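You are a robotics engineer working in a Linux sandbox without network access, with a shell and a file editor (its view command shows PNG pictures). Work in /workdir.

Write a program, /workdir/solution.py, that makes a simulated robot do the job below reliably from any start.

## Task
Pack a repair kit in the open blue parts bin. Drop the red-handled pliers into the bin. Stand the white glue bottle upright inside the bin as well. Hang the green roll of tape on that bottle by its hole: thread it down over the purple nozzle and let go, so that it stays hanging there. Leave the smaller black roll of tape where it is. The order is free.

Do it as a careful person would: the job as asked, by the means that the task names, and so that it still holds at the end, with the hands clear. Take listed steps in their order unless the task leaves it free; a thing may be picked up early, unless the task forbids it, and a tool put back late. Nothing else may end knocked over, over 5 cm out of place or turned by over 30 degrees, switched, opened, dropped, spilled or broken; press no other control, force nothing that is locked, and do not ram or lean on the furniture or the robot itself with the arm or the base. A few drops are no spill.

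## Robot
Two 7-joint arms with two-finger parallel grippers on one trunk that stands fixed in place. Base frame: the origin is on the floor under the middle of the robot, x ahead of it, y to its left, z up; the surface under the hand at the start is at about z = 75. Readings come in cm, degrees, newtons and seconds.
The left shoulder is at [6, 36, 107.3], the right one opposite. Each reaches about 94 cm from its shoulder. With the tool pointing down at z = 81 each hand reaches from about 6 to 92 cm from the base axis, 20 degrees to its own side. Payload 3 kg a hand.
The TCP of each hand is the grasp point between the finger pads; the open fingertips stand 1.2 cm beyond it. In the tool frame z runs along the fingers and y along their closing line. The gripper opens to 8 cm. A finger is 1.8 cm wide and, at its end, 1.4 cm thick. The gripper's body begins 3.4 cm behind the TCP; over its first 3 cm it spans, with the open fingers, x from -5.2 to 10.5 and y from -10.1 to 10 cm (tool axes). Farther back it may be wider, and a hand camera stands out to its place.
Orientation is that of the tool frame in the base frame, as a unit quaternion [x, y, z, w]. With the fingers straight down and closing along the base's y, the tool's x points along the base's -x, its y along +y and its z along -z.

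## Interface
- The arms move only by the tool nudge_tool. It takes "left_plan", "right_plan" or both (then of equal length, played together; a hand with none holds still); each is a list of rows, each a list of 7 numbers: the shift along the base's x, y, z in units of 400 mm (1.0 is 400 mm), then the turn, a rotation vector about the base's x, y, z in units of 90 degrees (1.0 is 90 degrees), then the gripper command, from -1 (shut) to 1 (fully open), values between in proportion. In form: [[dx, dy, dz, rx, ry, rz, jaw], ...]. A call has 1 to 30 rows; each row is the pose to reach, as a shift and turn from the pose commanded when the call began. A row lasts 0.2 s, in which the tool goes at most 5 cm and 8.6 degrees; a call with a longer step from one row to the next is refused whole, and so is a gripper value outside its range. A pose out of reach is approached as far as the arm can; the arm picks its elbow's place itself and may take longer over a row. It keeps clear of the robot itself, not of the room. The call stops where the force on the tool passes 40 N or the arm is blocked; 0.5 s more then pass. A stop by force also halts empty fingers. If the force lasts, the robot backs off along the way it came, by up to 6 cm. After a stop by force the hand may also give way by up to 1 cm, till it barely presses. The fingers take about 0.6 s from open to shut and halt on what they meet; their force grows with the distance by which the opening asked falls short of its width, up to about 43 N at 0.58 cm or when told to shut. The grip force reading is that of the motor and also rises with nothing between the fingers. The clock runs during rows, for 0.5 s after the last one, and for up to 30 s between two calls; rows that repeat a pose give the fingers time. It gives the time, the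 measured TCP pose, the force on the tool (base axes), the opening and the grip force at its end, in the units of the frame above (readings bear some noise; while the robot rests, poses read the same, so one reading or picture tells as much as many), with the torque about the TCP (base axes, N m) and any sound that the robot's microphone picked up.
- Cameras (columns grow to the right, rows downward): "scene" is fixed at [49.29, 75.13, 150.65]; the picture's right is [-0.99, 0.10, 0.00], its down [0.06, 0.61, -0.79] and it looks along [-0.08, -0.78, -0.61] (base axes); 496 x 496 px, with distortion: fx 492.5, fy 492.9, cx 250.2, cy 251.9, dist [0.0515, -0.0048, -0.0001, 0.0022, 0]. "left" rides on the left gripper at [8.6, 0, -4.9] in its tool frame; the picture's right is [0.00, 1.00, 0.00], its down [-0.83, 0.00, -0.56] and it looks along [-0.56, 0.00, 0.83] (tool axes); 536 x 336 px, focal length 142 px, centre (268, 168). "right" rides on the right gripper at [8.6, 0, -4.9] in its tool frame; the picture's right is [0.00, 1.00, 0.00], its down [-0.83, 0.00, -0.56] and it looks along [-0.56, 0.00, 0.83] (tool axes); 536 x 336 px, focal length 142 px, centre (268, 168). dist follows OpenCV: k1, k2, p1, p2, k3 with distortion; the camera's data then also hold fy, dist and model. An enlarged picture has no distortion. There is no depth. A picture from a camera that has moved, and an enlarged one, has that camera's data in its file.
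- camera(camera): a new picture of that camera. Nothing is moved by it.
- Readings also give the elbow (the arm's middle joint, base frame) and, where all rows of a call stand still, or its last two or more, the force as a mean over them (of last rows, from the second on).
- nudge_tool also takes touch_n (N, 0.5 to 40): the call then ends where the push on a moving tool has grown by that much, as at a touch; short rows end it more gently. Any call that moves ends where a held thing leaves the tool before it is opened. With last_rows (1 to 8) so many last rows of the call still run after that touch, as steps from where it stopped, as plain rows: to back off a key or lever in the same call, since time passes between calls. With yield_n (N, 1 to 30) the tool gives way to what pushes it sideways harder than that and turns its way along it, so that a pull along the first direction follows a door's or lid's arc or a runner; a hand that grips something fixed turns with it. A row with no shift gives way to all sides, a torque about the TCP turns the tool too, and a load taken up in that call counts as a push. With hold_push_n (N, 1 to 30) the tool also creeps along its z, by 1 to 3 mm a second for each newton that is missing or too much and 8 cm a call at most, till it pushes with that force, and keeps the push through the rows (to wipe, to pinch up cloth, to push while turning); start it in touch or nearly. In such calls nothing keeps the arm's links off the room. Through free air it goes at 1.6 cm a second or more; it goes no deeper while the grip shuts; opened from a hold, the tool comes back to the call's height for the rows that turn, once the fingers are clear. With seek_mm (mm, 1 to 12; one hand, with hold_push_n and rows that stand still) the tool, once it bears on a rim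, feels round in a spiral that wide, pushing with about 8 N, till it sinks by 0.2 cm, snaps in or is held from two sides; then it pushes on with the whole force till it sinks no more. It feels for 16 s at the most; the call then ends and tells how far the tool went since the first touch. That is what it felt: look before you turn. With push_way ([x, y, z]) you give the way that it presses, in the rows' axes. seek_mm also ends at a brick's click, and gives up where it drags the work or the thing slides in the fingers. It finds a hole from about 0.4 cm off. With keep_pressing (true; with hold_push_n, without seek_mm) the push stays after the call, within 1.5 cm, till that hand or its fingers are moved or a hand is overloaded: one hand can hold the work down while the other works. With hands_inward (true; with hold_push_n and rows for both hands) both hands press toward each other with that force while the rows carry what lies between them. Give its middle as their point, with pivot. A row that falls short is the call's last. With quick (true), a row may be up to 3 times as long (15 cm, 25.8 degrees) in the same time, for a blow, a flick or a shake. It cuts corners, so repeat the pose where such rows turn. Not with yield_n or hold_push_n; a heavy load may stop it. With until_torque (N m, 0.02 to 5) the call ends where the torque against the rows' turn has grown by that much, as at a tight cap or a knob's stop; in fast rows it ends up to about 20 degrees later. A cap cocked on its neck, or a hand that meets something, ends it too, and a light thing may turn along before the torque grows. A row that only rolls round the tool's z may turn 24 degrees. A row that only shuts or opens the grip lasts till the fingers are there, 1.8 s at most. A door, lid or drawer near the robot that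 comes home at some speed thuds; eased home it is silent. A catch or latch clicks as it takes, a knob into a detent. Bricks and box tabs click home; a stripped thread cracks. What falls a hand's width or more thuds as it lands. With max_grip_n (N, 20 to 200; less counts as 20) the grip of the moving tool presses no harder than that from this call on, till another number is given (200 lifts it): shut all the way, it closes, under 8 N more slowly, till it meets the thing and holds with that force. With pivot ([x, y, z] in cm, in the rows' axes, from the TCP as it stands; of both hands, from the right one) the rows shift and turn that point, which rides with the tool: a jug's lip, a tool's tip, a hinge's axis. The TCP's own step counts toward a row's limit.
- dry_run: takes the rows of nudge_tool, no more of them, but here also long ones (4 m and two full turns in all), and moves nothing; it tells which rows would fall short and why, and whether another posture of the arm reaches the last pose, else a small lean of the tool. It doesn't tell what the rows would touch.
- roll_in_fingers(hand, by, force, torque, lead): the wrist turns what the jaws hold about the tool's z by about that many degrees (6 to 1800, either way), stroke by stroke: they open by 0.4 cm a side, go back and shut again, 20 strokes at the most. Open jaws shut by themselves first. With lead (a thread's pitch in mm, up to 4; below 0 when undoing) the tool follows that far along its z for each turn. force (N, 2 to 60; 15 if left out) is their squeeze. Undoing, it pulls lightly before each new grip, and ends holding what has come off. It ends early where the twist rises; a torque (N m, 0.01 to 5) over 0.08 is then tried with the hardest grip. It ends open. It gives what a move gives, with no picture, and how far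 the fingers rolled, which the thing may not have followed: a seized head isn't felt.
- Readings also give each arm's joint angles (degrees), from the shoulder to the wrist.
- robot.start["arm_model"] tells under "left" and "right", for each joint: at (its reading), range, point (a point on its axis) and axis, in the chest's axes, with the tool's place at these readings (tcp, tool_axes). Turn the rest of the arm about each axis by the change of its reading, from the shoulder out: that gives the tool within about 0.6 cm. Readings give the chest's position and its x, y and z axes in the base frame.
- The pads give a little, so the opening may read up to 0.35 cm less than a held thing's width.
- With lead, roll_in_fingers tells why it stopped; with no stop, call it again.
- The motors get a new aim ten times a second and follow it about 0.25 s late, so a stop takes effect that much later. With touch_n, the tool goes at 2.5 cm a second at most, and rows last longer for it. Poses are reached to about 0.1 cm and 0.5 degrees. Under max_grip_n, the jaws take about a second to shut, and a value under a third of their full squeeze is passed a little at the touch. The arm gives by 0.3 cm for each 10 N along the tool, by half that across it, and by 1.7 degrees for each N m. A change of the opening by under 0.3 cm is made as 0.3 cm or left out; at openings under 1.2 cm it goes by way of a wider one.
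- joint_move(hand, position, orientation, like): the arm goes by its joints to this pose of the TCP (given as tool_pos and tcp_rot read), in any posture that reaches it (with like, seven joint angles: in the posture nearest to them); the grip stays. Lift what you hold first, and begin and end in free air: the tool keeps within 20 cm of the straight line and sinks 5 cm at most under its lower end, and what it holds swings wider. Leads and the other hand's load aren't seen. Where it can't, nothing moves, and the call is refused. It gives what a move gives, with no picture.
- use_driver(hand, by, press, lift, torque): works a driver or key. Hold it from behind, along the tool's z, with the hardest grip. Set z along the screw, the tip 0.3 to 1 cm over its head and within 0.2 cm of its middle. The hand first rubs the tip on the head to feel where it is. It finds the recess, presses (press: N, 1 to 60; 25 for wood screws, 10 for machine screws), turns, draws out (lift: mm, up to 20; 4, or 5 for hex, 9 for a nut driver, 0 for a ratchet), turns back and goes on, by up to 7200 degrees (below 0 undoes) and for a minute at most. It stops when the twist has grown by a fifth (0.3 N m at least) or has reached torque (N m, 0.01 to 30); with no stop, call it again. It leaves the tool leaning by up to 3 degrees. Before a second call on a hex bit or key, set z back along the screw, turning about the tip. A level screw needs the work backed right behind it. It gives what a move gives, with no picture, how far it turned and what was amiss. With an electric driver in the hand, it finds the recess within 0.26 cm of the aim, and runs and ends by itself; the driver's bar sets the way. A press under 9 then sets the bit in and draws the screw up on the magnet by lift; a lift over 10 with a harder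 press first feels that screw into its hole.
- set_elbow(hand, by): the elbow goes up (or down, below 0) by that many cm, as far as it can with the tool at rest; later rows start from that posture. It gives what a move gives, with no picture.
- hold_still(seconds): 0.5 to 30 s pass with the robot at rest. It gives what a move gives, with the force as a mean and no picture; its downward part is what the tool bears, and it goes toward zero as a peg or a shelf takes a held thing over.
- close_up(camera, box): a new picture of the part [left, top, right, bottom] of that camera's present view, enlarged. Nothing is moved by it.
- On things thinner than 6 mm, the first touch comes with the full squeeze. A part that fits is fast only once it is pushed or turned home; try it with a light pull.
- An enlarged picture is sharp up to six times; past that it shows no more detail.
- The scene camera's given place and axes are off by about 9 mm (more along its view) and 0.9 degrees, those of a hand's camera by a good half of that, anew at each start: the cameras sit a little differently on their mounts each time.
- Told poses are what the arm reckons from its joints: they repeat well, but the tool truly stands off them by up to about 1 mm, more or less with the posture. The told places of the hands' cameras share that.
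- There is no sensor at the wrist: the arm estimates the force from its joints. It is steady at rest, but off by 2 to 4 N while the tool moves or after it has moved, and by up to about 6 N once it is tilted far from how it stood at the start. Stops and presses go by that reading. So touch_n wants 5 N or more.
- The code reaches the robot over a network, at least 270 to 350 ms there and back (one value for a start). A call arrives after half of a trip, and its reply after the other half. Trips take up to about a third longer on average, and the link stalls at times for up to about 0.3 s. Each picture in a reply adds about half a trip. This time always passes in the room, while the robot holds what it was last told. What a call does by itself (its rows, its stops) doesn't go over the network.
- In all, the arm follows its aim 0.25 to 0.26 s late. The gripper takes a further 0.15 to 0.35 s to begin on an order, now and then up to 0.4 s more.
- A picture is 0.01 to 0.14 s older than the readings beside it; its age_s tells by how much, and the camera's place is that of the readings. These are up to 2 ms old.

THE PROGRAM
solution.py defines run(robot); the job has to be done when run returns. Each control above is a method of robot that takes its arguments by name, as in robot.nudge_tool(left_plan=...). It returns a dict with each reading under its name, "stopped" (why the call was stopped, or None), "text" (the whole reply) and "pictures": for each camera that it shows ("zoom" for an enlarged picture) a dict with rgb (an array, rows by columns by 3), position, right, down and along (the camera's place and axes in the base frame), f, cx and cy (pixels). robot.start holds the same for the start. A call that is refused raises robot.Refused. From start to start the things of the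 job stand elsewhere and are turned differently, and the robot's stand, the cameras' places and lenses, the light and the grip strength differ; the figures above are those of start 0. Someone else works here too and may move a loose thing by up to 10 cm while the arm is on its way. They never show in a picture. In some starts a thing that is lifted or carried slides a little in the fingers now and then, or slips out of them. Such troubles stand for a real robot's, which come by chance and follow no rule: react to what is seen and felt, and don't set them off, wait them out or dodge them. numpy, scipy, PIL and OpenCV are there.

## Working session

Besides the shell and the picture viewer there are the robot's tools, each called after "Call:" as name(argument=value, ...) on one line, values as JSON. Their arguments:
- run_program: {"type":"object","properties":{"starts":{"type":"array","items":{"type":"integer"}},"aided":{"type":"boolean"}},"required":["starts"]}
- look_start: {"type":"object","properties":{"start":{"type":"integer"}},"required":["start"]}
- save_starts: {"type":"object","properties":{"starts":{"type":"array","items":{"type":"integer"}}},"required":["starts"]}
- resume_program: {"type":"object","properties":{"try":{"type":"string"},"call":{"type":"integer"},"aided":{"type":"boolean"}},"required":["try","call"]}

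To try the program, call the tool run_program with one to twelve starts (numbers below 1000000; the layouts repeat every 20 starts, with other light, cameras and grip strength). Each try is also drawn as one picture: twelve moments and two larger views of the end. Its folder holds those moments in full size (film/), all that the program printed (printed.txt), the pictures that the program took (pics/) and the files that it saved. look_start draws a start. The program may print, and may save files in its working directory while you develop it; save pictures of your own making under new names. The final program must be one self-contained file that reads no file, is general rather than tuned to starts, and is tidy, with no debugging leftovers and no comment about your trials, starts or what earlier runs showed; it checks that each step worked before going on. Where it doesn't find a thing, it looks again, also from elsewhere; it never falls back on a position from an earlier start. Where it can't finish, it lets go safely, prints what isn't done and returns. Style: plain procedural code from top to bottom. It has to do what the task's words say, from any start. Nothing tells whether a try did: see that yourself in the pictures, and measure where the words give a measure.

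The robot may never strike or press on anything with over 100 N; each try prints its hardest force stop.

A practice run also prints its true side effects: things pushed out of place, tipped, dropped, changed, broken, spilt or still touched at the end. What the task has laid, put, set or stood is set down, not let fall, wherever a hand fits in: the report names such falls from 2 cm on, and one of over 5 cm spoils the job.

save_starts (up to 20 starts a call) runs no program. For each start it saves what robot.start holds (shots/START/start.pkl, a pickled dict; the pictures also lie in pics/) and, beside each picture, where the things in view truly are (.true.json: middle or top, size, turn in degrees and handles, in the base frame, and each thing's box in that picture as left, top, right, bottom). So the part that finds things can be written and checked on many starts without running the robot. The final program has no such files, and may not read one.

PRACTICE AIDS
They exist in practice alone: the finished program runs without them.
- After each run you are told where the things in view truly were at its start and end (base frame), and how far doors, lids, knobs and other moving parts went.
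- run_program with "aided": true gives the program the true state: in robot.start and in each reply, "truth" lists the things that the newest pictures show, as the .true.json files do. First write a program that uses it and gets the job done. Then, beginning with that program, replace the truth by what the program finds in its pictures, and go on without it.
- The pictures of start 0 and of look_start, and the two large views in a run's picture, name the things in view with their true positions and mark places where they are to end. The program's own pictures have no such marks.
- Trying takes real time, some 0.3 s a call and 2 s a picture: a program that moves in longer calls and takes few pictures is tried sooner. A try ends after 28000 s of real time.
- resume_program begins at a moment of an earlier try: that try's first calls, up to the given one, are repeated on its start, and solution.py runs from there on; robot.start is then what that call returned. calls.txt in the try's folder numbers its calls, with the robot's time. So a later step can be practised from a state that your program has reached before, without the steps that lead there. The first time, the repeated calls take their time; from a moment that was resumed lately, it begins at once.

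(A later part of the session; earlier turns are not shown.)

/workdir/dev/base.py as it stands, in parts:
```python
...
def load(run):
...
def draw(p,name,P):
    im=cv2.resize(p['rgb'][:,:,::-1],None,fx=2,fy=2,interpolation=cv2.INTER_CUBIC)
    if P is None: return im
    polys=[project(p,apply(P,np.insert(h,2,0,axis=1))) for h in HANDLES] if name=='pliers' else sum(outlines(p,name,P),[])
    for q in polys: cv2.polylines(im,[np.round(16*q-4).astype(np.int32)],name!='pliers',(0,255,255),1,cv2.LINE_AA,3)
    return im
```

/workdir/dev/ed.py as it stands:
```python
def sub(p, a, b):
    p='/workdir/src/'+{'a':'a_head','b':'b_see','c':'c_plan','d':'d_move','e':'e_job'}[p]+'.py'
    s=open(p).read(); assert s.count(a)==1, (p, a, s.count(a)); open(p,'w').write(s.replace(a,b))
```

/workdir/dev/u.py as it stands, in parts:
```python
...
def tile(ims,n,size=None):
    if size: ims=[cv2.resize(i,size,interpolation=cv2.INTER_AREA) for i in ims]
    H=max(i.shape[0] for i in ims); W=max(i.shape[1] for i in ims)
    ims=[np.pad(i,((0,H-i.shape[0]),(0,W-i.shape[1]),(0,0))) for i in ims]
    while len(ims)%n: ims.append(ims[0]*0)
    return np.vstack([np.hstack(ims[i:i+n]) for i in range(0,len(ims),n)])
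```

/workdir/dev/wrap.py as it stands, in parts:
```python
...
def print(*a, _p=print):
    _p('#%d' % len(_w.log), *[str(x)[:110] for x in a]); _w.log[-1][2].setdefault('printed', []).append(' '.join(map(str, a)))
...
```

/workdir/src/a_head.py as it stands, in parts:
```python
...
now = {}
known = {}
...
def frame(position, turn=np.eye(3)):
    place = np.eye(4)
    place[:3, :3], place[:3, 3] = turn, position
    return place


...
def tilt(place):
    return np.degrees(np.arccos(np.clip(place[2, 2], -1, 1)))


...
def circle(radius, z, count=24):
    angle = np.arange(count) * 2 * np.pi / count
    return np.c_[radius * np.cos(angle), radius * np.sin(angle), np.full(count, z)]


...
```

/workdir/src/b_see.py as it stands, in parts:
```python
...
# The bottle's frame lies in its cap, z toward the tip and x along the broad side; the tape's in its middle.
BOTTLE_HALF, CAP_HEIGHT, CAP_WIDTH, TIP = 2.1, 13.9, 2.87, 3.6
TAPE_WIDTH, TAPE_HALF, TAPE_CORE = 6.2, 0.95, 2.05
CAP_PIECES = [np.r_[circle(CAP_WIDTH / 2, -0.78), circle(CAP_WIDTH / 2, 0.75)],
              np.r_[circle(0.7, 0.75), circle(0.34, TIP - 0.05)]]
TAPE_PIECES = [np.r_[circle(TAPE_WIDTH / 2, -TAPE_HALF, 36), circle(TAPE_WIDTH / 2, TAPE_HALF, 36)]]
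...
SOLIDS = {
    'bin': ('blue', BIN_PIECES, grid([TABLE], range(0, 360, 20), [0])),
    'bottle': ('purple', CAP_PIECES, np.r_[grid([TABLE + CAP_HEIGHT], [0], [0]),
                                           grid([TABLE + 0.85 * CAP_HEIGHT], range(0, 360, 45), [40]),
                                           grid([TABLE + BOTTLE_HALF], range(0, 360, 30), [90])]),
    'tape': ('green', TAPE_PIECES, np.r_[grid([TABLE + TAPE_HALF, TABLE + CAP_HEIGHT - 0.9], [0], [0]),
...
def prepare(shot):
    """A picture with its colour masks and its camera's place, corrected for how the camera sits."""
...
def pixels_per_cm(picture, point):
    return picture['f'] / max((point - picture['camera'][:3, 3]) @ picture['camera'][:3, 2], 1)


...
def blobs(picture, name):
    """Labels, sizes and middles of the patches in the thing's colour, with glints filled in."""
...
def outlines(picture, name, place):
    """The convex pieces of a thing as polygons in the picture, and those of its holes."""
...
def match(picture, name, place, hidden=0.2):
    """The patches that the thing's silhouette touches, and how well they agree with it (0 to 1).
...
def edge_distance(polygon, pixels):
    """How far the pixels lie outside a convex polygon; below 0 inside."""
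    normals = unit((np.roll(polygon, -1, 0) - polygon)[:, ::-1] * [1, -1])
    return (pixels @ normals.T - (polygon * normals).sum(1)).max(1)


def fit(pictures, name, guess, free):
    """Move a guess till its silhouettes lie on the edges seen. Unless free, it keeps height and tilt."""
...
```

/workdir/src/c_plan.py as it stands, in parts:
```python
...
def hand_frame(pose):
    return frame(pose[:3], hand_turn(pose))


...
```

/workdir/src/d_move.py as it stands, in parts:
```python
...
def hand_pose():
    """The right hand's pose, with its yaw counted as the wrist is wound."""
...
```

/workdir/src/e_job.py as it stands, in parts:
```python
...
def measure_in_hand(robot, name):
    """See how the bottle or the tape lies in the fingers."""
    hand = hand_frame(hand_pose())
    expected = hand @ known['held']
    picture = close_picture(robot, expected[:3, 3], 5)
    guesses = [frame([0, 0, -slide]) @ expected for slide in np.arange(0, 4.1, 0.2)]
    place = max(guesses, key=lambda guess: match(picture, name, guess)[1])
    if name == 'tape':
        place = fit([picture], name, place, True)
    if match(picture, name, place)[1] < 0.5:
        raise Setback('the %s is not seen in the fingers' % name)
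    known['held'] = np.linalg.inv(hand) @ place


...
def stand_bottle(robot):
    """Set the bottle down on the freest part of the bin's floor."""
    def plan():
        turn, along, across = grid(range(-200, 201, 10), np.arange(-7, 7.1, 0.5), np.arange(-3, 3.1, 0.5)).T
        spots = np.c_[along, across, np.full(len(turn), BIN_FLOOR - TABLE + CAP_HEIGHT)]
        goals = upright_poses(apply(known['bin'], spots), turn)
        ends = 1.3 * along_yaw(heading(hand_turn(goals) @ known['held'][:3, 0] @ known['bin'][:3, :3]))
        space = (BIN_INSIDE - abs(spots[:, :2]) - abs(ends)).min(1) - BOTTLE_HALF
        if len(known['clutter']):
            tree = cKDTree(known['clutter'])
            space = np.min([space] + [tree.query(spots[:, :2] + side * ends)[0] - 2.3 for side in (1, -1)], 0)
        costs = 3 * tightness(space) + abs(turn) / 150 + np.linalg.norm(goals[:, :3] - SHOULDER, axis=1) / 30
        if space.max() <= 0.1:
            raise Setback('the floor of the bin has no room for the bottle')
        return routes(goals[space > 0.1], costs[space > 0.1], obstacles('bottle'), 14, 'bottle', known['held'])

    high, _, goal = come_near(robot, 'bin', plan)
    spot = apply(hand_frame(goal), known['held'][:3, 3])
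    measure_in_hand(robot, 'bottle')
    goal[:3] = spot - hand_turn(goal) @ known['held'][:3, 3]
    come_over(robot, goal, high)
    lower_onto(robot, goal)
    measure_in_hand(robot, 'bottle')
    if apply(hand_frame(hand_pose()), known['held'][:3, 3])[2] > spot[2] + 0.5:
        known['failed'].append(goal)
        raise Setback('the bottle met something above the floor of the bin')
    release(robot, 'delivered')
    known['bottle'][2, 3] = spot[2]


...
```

```bash
cd /workdir && cat > /tmp/t.py <<'E'
exec(open('dev/base.py').read())
ims=[]
for run,ii in (('014_start24',(130,134)),('015_start30',(154,158)),('015_start39',(133,137))):
  L=pickle.load(open(f'runs/{run}/log.pkl','rb'))
  for i in ii:
    now.update(L[i-1][2] if 'right_tool_pos' in L[i-1][2] else L[i-2][2]); known.clear(); known.update(L[i+1][2]['known'])
    p=prepare(L[i][2]['pictures']['zoom']); T=hand_frame(hand_pose())@known['held']
    im=draw(p,'tape',T); p['rgb']=cv2.resize(im[:,:,::-1],None,fx=.5,fy=.5,interpolation=cv2.INTER_AREA)
    ims.append(draw(p,'bottle',known['bottle'])); print(p['rgb'].shape,p['f'],match(p,'tape',T)[1])
cv2.imwrite('/tmp/a.png',tile(ims[::2]+ims[1::2],3,(500,420)))
E
python3 /tmp/t.py
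```

```text
(336, 536, 3) 326.4 0.9623268476259108
(336, 536, 3) 324.1 0.9711613727186585
(336, 536, 3) 280.3 0.9611596097287708
(336, 536, 3) 278.7 0.9383561643835616
(336, 536, 3) 305.4 0.7473524962178517
(336, 536, 3) 319.8 0.7708814122029232
```

View /tmp/a.png

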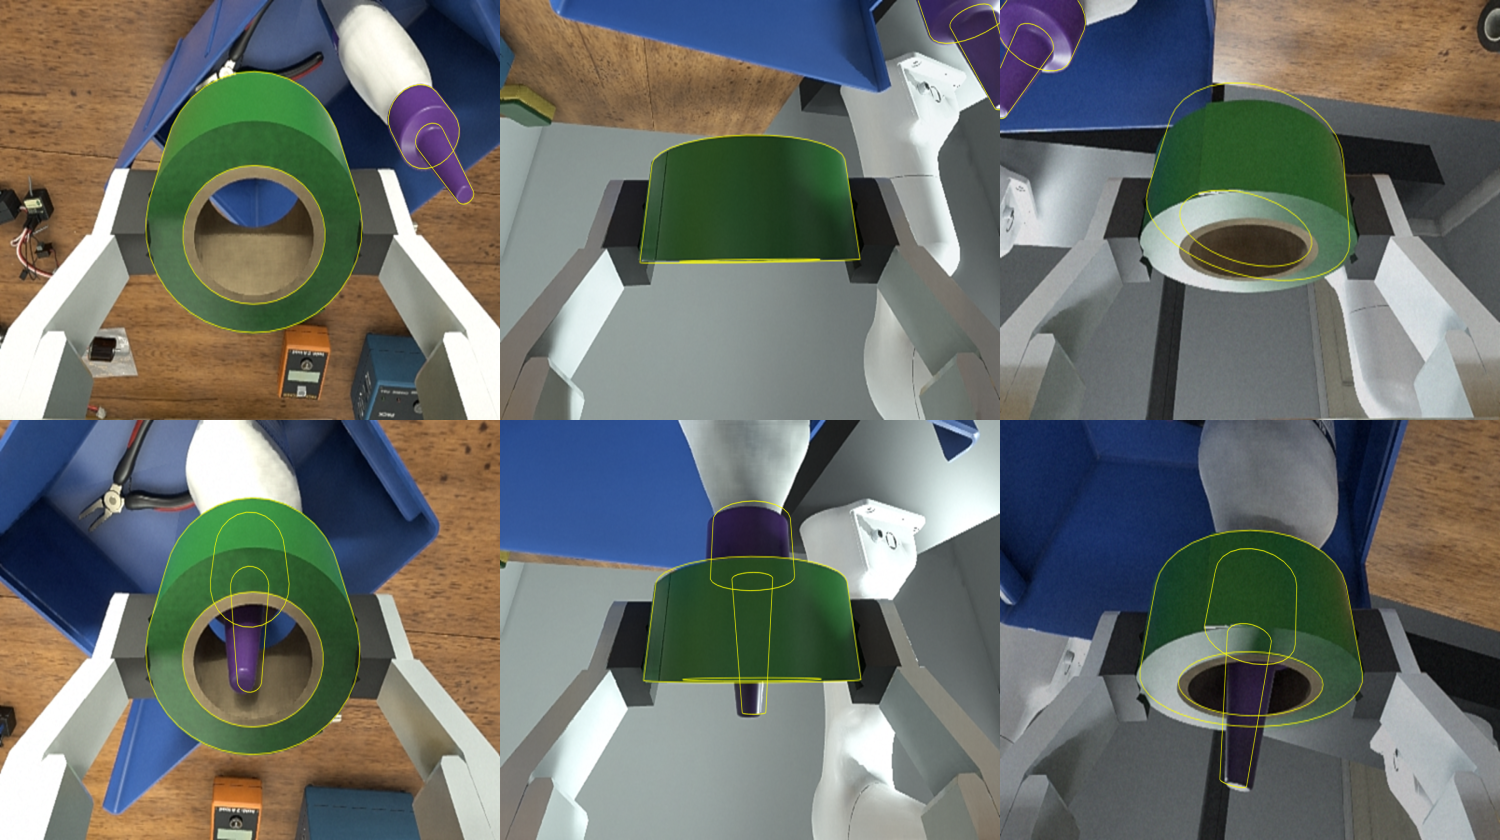

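```bash
cd /workdir && cat > /tmp/t.py <<'E'
exec(open('dev/base.py').read())
for run in sorted(glob.glob('runs/01[345]_*')):
  L=pickle.load(open(f'{run}/log.pkl','rb')); T={}
  for i,(n,kw,r) in enumerate(L):
    if 'right_tool_pos' in r: now.update(r)
    for t in r.get('truth') or []:
        if 'centre' in t: T[t['name']]=t
    if n=='close_up' and 'confirm' in r['who'] and 'hang_tape' in r['who']: b0=r['known']['bottle'][:3,3]
    if n=='close_up' and 'measure_in_hand' in r['who'] and 'hang_tape' in r['who'] and 'confirm' in L[i-1][2]['who']:
        H=hand_frame(hand_pose()); e=H@r['known']['held']; m=H@L[i+1][2]['known']['held']; c=np.array(T['insulating tape']['centre']); b=np.array(T['glue bottle']['centre'])
        print(run[5:],'p%3.0f'%hand_pose()[4],'exp',e[:3,3]-c,'%.0f'%tilt(e),'meas',m[:3,3]-c,'%.0f'%tilt(m),'true tilt',T['insulating tape']['tilt'],'| bottle before',(b0-b)[:2],'after',(r['known']['bottle'][:3,3]-b)[:2])
E
python3 /tmp/t.py
```

```text
013_start10 p 12 exp [0.07 0.02 0.03] 0 meas [ 0.1   0.01 -0.04] 0 true tilt 0 | bottle before [0.13 0.01] after [0.14 0.09]
013_start11 p 11 exp [-0.01  0.05  0.01] 0 meas [-0.06 -0.01  0.01] 0 true tilt 0 | bottle before [-0.02  0.03] after [0.03 0.02]
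013_start12 p 12 exp [0.22 0.08 0.02] 0 meas [0.15 0.13 0.08] 0 true tilt 0 | bottle before [0.16 0.08] after [0.17 0.21]
013_start13 p 12 exp [0.19 0.01 0.06] 1 meas [0.14 0.02 0.02] 0 true tilt 1 | bottle before [0.13 0.06] after [0.15 0.09]
013_start15 p 18 exp [0.09 0.06 0.03] 0 meas [ 0.05  0.04 -0.04] 1 true tilt 0 | bottle before [-0.1   0.18] after [0.05 0.09]
013_start16 p 12 exp [-0.02  0.08 -0.02] 0 meas [-0.03  0.04  0.02] 1 true tilt 0 | bottle before [-0.01  0.04] after [0.11 0.05]
013_start17 p 18 exp [-0.    0.12  0.05] 0 meas [-0.04  0.1  -0.  ] 0 true tilt 0 | bottle before [-0.03  0.01] after [0.06 0.17]
013_start18 p 19 exp [-0.02 -0.    0.  ] 1 meas [-0.04 -0.04  0.03] 1 true tilt 1 | bottle before [-0.09  0.02] after [0.08 0.06]
013_start19 p 12 exp [0.06 0.07 0.05] 0 meas [0.04 0.01 0.06] 1 true tilt 0 | bottle before [0.06 0.13] after [0.13 0.14]
014_start18 p 18 exp [-0.05  0.04  0.01] 0 meas [-0.07 -0.01  0.02] 0 true tilt 0 | bottle before [0.03 0.1 ] after [0.16 0.03]
014_start20 p 18 exp [ 0.04 -0.17  0.02] 0 meas [ 0.1  -0.04  0.04] 0 true tilt 0 | bottle before [ 0.1  -0.01] after [0.18 0.02]
014_start21 p 18 exp [0.08 0.18 0.03] 0 meas [ 0.1   0.06 -0.02] 1 true tilt 0 | bottle before [0.07 0.01] after [0.13 0.15]
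014_start22 p 30 exp [ 0.02  0.06 -0.09] 0 meas [ 0.06  0.12 -0.02] 1 true tilt 0 | bottle before [-0.04  0.11] after [0.05 0.13]
014_start23 p  6 exp [-0.03  0.08 -0.03] 1 meas [-0.01 -0.04  0.1 ] 1 true tilt 1 | bottle before [ 0.05 -0.06] after [0.1 0.1]
014_start24 p 12 exp [0.07 0.01 0.03] 0 meas [-0.06  0.03  0.03] 0 true tilt 1 | bottle before [0.17 0.07] after [0.23 0.28]
014_start24 p 12 exp [ 0.07  0.03 -0.05] 0 meas [ 0.05  0.08 -0.03] 0 true tilt 0 | bottle before [0.14 0.1 ] after [0.05 0.17]
014_start25 p 12 exp [0.16 0.11 0.6 ] 0 meas [ 0.14  0.05 -0.01] 2 true tilt 3 | bottle before [0.12 0.13] after [0.23 0.06]
014_start26 p 18 exp [ 0.    0.   -0.03] 0 meas [-0.02  0.08 -0.09] 1 true tilt 0 | bottle before [0.   0.08] after [0.05 0.16]
014_start27 p 12 exp [-0.06  0.04  0.04] 0 meas [-0.08  0.09  0.01] 0 true tilt 0 | bottle before [-0.02  0.06] after [-0.    0.11]
014_start28 p  6 exp [0.09 0.03 0.02] 0 meas [0.04 0.09 0.01] 1 true tilt 0 | bottle before [0.09 0.02] after [0.08 0.06]
014_start29 p 24 exp [-0.01 -0.04  0.69] 0 meas [-0.01  0.02 -0.07] 2 true tilt 1 | bottle before [ 0.05 -0.03] after [ 0.07 -0.02]
014_start34 p  6 exp [-0.04  0.04  0.03] 0 meas [-0.02 -0.05  0.03] 0 true tilt 0 | bottle before [ 0.04 -0.08] after [0.03 0.09]
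015_start30 p-24 exp [-0.05 -0.11 -0.01] 0 meas [ 0.04 -0.17 -0.01] 1 true tilt 0 | bottle before [-0.02 -0.08] after [-0.15  0.02]
015_start30 p-25 exp [ 0.09 -0.07 -0.04] 0 meas [-0.01 -0.07 -0.06] 1 true tilt 1 | bottle before [-0.15  0.02] after [-0.14  0.  ]
015_start31 p 18 exp [ 0.03  0.13 -0.02] 0 meas [-0.11 -0.05 -0.01] 0 true tilt 0 | bottle before [-0.08 -0.07] after [-0.12 -0.04]
015_start32 p 12 exp [-0.03  0.09  0.  ] 0 meas [-0.03  0.04 -0.06] 1 true tilt 0 | bottle before [-0.05 -0.06] after [-0.03  0.01]
015_start33 p 11 exp [-0.01 -0.08 -0.07] 0 meas [ 0.02  0.03 -0.05] 0 true tilt 0 | bottle before [0.09 0.05] after [0.1 0.1]
015_start35 p 18 exp [ 0.05  0.07 -0.01] 0 meas [0.03 0.04 0.01] 0 true tilt 0 | bottle before [ 0.03 -0.01] after [0.   0.06]
015_start36 p 12 exp [0.16 0.01 0.08] 0 meas [0.08 0.11 0.08] 0 true tilt 0 | bottle before [0.09 0.04] after [0.09 0.15]
015_start37 p 24 exp [ 0.04 -0.02  0.05] 0 meas [ 0.01 -0.07  0.02] 0 true tilt 1 | bottle before [ 0.04 -0.08] after [ 0.09 -0.03]
015_start38 p 18 exp [-0.02  0.01  0.06] 0 meas [0.04 0.02 0.09] 0 true tilt 0 | bottle before [-0.04 -0.  ] after [0.12 0.04]
015_start39 p-11 exp [ 0.03 -0.07 -0.03] 0 meas [-0.08 -0.08 -0.49] 9 true tilt 0 | bottle before [ 0.04 -0.01] after [-0.11  0.1 ]
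015_start39 p-13 exp [ 0.12  0.09 -0.1 ] 0 meas [ 0.02 -0.01 -0.04] 1 true tilt 1 | bottle before [-0.11  0.1 ] after [-0.02  0.04]
015_start42 p 30 exp [-0.02 -0.08 -0.02] 0 meas [-0.04 -0.04 -0.01] 1 true tilt 0 | bottle before [ 0.1  -0.08] after [ 0.07 -0.08]
015_start44 p 18 exp [-0.03 -0.02  0.02] 0 meas [-0.01  0.01 -0.02] 0 true tilt 0 | bottle before [0.05 0.05] after [-0.01  0.06]
015_start45 p 12 exp [ 0.01 -0.01 -0.03] 0 meas [ 0.   -0.06 -0.  ] 0 true tilt 0 | bottle before [-0.02  0.06] after [0.08 0.04]
```

```bash
cd /workdir && cat > /tmp/t.py <<'E'
exec(open('dev/base.py').read())
R=[]
for run in sorted(glob.glob('runs/01[345]_*')):
  L=pickle.load(open(f'{run}/log.pkl','rb')); T={}
  for i,(n,kw,r) in enumerate(L):
    if 'right_tool_pos' in r: now.update(r)
    for t in r.get('truth') or []:
        if 'centre' in t: T[t['name']]=t
    if n=='close_up' and 'confirm' in r['who'] and 'hang_tape' in r['who']: b0=r['known']['bottle']; known.update(r['known']); p=prepare(r['pictures']['zoom'])
    if n=='close_up' and 'measure_in_hand' in r['who'] and 'hang_tape' in r['who'] and 'confirm' in L[i-1][2]['who']:
        H=hand_frame(hand_pose()); e=H@r['known']['held']; m=H@L[i+1][2]['known']['held']; c=np.array(T['insulating tape']['centre']); b=np.array(T['glue bottle']['centre'])
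        out=[(b0[:3,3]-b)[:2]]
        for z in (89.3,89.4,89.5):
            g=b0.copy(); g[2,3]=z; out.append((fit([p],'bottle',g,False)[:3,3]-b)[:2])
        out.append((out[0]+out[1])/2); out.append((out[0]+out[2])/2)
        R.append([o-(m[:3,3]-c)[:2] for o in out])
R=np.array(R); N=np.linalg.norm(R,axis=2); print(R.mean(0),np.sqrt((N**2).mean(0)),N.max(0))
E
python3 /tmp/t.py
```

```text
[[ 0.01  0.01]
 [ 0.04  0.06]
 [ 0.02  0.02]
 [ 0.   -0.02]
 [ 0.03  0.04]
 [ 0.02  0.02]] [0.1  0.12 0.08 0.08 0.1  0.08] [0.23 0.29 0.2  0.17 0.25 0.21]
```

```bash
cd /workdir && cat > /tmp/t.py <<'E'
exec(open('dev/base.py').read())
D=[]
for run in sorted(glob.glob('runs/01[345]_*')):
  L=pickle.load(open(f'{run}/log.pkl','rb')); T={}
  for i,(n,kw,r) in enumerate(L):
    for t in r.get('truth') or []:
        if 'centre' in t: T[t['name']]=t
    if n=='close_up' and 'glue bottle' in T and T['glue bottle']['tilt']==0 and T['glue bottle']['centre'][2]<84.2 and 'measure_in_hand' not in r['who']:
        known.update(r['known']); p=prepare(r['pictures']['zoom']); P=frame(np.array(T['glue bottle']['centre'])+[0,0,5.2])
        t,s=match(p,'bottle',P)
        if s>0.85 and pixels_per_cm(p,P[:3,3])>25:
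            mask=t[blobs(p,'bottle')[0]].astype(np.uint8)
            px=np.concatenate(cv2.findContours(mask,cv2.RETR_LIST,cv2.CHAIN_APPROX_NONE)[0])[:,0]+.5
            px=px[((px>2)&(px<p['size']-2)).all(1)]
            D.append((p,P,px[::len(px)//60+1],pixels_per_cm(p,P[:3,3]),T['glue bottle']['centre'][2]))
print(len(D))
def res(x,D):
    SOLIDS['bottle']=('purple',[np.r_[circle(x[0],x[1]),circle(x[0],x[2])],np.r_[circle(x[3],x[2]),circle(x[4],x[5])]],None)
    return np.concatenate([(np.min([edge_distance(q,px) for q in outlines(p,'bottle',P)[0]],0)+.5)/s for p,P,px,s,_ in D])
x0=[1.435,-.78,.75,.7,.34,3.55]
for sel in (D,[d for d in D if d[4]<84],[d for d in D if d[4]>84]):
    print(len(sel),least_squares(res,x0,args=(sel,),loss='cauchy',f_scale=.1).x)
E
python3 /tmp/t.py
```

```text
342
342 [ 1.46 -0.48  0.89  0.77  0.36  3.54]
111 [ 1.44 -0.6   0.9   0.76  0.36  3.53]
231 [ 1.47 -0.37  0.88  0.79  0.36  3.56]
```

```bash
cd /workdir && python3 - <<'E'
exec(open('dev/ed.py').read())
sub('b','''CAP_PIECES = [np.r_[circle(CAP_WIDTH / 2, -0.78), circle(CAP_WIDTH / 2, 0.75)],
              np.r_[circle(0.7, 0.75), circle(0.34, TIP - 0.05)]]''','''CAP_PIECES = [np.r_[circle(CAP_WIDTH / 2, -0.6), circle(CAP_WIDTH / 2, 0.9)],
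              np.r_[circle(0.77, 0.9), circle(0.36, TIP - 0.05)]]''')
sub('b','2.1, 13.9, 2.87, 3.6','2.1, 13.9, 2.9, 3.6')
sub('e','''    if name == 'tape':
        place = fit([picture], name, place, True)
''','''    if name == 'tape':
        refined = fit([picture], name, place, True)
        place = refined if match(picture, name, refined)[1] > 0.88 else place
''')
E
cat > /tmp/t.py <<'E'
exec(open('dev/base.py').read())
R=[]
for run in sorted(glob.glob('runs/01[345]_*')):
  L=pickle.load(open(f'{run}/log.pkl','rb')); T={}
  for i,(n,kw,r) in enumerate(L):
    if 'right_tool_pos' in r: now.update(r)
    for t in r.get('truth') or []:
        if 'centre' in t: T[t['name']]=t
    if n=='close_up' and 'confirm' in r['who'] and 'hang_tape' in r['who']: b0=r['known']['bottle']; known.update(r['known']); p=prepare(r['pictures']['zoom'])
    if n=='close_up' and 'measure_in_hand' in r['who']:
        known.update(r['known']); name='tape' if 'hang_tape' in r['who'] else 'bottle'
        q=prepare(r['pictures']['zoom']); close_picture=lambda *a:q
        measure_in_hand(None,name); m=hand_frame(hand_pose())@known['held']
        c=np.array(T['insulating tape']['centre']); b=np.array(T['glue bottle']['centre'])
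        if name=='bottle': print('%.2f/%.2f'%((m[2,3]-b[2]-5.2),match(q,name,m)[1]),end=' ')
        elif 'confirm' in L[i-1][2]['who']:
            g=b0.copy(); g[2,3]=89.3
            R.append(np.r_[(fit([p],'bottle',g,False)[:3,3]-b)[:2]-(m[:3,3]-c)[:2],m[2,3]-c[2],tilt(m),match(q,name,m)[1]])
R=np.array(R); N=np.linalg.norm(R[:,:2],axis=1); print(R.mean(0),np.sqrt((N**2).mean(0)),N.max(0)); print(R[:,2:].T)
E
python3 /tmp/t.py
```

```text
-0.26/0.86 -0.28/0.88 -0.05/0.88 -0.29/0.92 -0.13/0.90 -0.09/0.91 -0.07/0.91 -0.26/0.96 -0.03/0.90 -0.10/0.90 -0.23/0.89 -0.30/0.89 -0.18/0.87 -0.23/0.87 -0.24/0.90 -0.21/0.91 -0.28/0.89 -0.29/0.87 -0.27/0.87 -0.23/0.87 -0.11/0.92 -0.11/0.87 -0.07/0.85 -0.11/0.90 -0.09/0.87 -0.10/0.90 -0.23/0.82 -0.11/0.87 -0.13/0.89 -0.22/0.91 -0.12/0.89 -0.13/0.90 -0.27/0.82 -0.31/0.79 -0.02/0.84 -0.08/0.83 -0.27/0.91 -0.29/0.92 -0.23/0.90 -0.28/0.93 -0.12/0.90 -0.10/0.94 -0.08/0.91 -0.10/0.91 -0.22/0.89 -0.27/0.91 -0.26/0.93 -0.29/0.92 -0.24/0.83 -0.25/0.84 -0.23/0.92 -0.09/0.95 -0.27/0.89 -0.24/0.92 -0.27/0.92 -0.29/0.93 -0.27/0.86 -0.33/0.86 -0.27/0.92 -0.18/0.94 -0.29/0.87 -0.10/0.94 -0.25/0.89 -0.28/0.92 -0.10/0.91 -0.29/0.86 [ 0.01 -0.01 -0.    0.56  0.94] 0.08384717713955954 0.2486124649711119
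[[-0.04  0.01  0.08  0.02 -0.04  0.02 -0.    0.03  0.06  0.02  0.04 -0.17 -0.02  0.1   0.03 -0.03 -0.01 -0.09  0.01  0.01 -0.07  0.03 -0.01 -0.06 -0.02 -0.06 -0.05
   0.01  0.08  0.02  0.09 -0.03 -0.04 -0.01 -0.02 -0.  ]
 [ 0.36  0.3   0.39  0.19  0.52  0.66  0.26  0.56  0.62  0.49  0.31  0.32  1.06  0.61  0.31  0.27  2.06  0.93  0.37  0.6   1.98  0.23  0.99  0.75  0.23  0.78  0.22
   0.37  0.06  0.39  0.29  0.38  0.86  0.83  0.43  0.27]
 [ 0.96  0.95  0.96  0.96  0.96  0.96  0.96  0.96  0.96  0.96  0.96  0.77  0.96  0.95  0.96  0.96  0.97  0.96  0.97  0.89  0.95  0.95  0.96  0.96  0.73  0.96  0.96
   0.96  0.96  0.96  0.95  0.72  0.88  0.96  0.93  0.95]]
```

```bash
cd /workdir && sed -i 's/circle(CAP_WIDTH \/ 2, -0.6)/circle(CAP_WIDTH \/ 2, -0.75)/' src/b_see.py && python3 /tmp/t.py | head -1
```

```text
-0.26/0.85 -0.28/0.87 -0.05/0.87 -0.29/0.89 -0.13/0.90 -0.09/0.90 -0.07/0.90 -0.26/0.95 -0.03/0.88 -0.10/0.88 -0.23/0.87 -0.10/0.87 -0.18/0.86 -0.23/0.86 -0.24/0.88 -0.21/0.90 -0.28/0.87 -0.09/0.87 -0.27/0.85 -0.23/0.85 -0.11/0.90 -0.11/0.87 -0.07/0.83 -0.11/0.89 -0.09/0.86 -0.10/0.89 -0.03/0.81 -0.11/0.86 -0.13/0.87 -0.22/0.89 -0.12/0.88 -0.13/0.90 -0.27/0.80 -0.11/0.78 -0.02/0.83 -0.08/0.83 -0.27/0.89 -0.09/0.92 -0.23/0.88 -0.28/0.91 -0.12/0.88 -0.10/0.93 -0.08/0.90 -0.10/0.90 -0.22/0.87 -0.27/0.89 -0.26/0.91 -0.29/0.89 -0.24/0.83 -0.25/0.83 -0.03/0.93 -0.09/0.94 -0.07/0.88 -0.04/0.90 -0.27/0.90 -0.29/0.91 -0.07/0.85 -0.13/0.85 -0.07/0.91 -0.18/0.92 -0.09/0.87 -0.10/0.92 -0.05/0.87 -0.28/0.90 -0.10/0.90 -0.09/0.85 [ 0.01  0.01 -0.    0.56  0.94] 0.10006228108451325 0.24300525090540376
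```

```bash
cd /workdir && sed -i 's/circle(CAP_WIDTH \/ 2, -0.75)/circle(CAP_WIDTH \/ 2, -0.6)/' src/b_see.py && sed -i 's/\[2\] > spot\[2\] + 0.5:/[2] > spot[2] + 0.35:/' src/e_job.py && python3 dev/sh.py 015_start37 56 100 | cut -c1-200
```

```text
56 nud pick_u/go  t95 [ 49.  -26.1  89.5] [28  0  0] w8.00 Fz0
57 nud pick_u/set_ja  t98 [ 49.  -26.1  89.5] [28  0  0] w2.90 Fz0
58 nud pick_u/back_o/go  t100 [ 49.  -26.1  95.5] [28  0  0] w2.90 Fz-3 bottle=[48.98, -26.06, 88.9]t0 held=[-0.03, -0.0, 0.61]
59 dry delive/stand_/come_n  T:bottle[ 49.  -26.   89.7] y-75 t0
60 nud delive/stand_/come_n  t103 [ 48.  -21.  102.7] [0 0 0] w0.00 Fz-1 STOP ng left the tool; the commanded pose is now the measured one heard: thud
61 nud delive/stand_/come_n  t104 [ 48.  -21.  102.7] [0 0 0] w0.00 Fz-0 PRINT ['Setback: the bottle slipped in the fingers']
62 nud inspec/locate/look_c  t106 [ 42.6  -3.  105. ] [ 0 15  0] w8.00 Fz1
63 cam inspec/locate/look_c  T:bottle[ 48.4 -22.8  83.7] y-91 t0
64 nud inspec/locate/look_c  t109 [ 51.5  -3.  105. ] [ 0 15  0] w8.00 Fz-0
66 clo inspec/pliers/close_  bin=[44.63, -3.05, 75.0]t0
67 nud pick_u/locate/look_c  t113 [ 47.1 -26.  104.9] [ 0 15  0] w8.00 Fz-1
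70 nud pick_u/locate/look_c  t116 [ 55.5 -22.9 105.1] [ 0 15  0] w8.00 Fz-0
73 dry pick_u/come_n/first_  bottle=[48.39, -22.9, 88.9]t0
74 nud pick_u/come_n/travel  t121 [ 48.4 -22.9 104.9] [71  0  0] w8.00 Fz-2
75 nud pick_u/come_n/go  t123 [ 48.4 -22.9  95.5] [71  0  0] w8.00 Fz0
77 nud pick_u/go  t125 [ 48.4 -22.9  95.5] [71  0  0] w8.00 Fz0 bottle=[48.39, -22.9, 88.9]t0
78 nud pick_u/go  t128 [ 48.4 -22.8  89.5] [71  0  0] w8.00 Fz1
79 nud pick_u/set_ja  t130 [ 48.4 -22.9  89.5] [71  0  0] w2.90 Fz1
80 nud pick_u/back_o/go  t132 [ 48.3 -22.9  94.6] [71  0  0] w0.99 Fz-3 bottle=[48.39, -22.9, 88.9]t0 held=[0.04, -0.04, 0.63] STOP ng left the tool; the commanded pose is now the measured one
81 nud pick_u/back_o/go  t133 [ 48.4 -22.9  94.6] [71  0  0] w0.99 Fz-2 PRINT ['Setback: the bottle slipped in the fingers']
82 nud free_h/back_o/go  t134 [ 48.4 -23.   95.5] [71  0  0] w0.99 Fz-3
83 dry free_h/put_as/first_  T:bottle[ 48.3 -23.   86.4] y-92 t0
84 nud free_h/put_as/come_o  t138 [ 52.9 -38.   95. ] [71  1  0] w0.99 Fz-3
85 nud free_h/put_as/lower_  t140 [ 53.  -37.9  92.8] [71  1  0] w0.99 Fz-3 STOP ose now lies on the row's line, as far along as the tool got
86 nud free_h/put_as/releas  t142 [ 53.  -37.9  92.9] [71  0  0] w7.98 Fz-1 bottle=[53.04, -37.99, 92.22]t0
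87 nud free_h/put_as/releas  t144 [ 53. -38. 105.] [72  0  0] w7.98 Fz0
88 nud inspec/locate/look_c  t147 [ 44.   -4.8 104.9] [72 15  0] w7.98 Fz-1
89 cam inspec/locate/look_c  T:bottle[ 52.7 -38.2  83.7] y-92 t0
90 nud inspec/locate/look_c  t150 [ 46.8   3.6 105.1] [72 15  0] w7.98 Fz-1
92 clo inspec/pliers/close_  bin=[44.64, -3.03, 75.0]t0
93 nud pick_u/locate/look_c  t154 [ 52.4 -39.9 105. ] [72 15  0] w7.98 Fz-1
96 nud pick_u/locate/look_c  t157 [ 55.  -30.7 105. ] [72 15  0] w7.98 Fz0
99 dry pick_u/come_n/first_  bottle=[52.62, -38.27, 88.9]t0
100 nud pick_u/come_n/travel  t162 [ 52.6 -38.3 105.1] [19  0  0] w7.98 Fz-2
```

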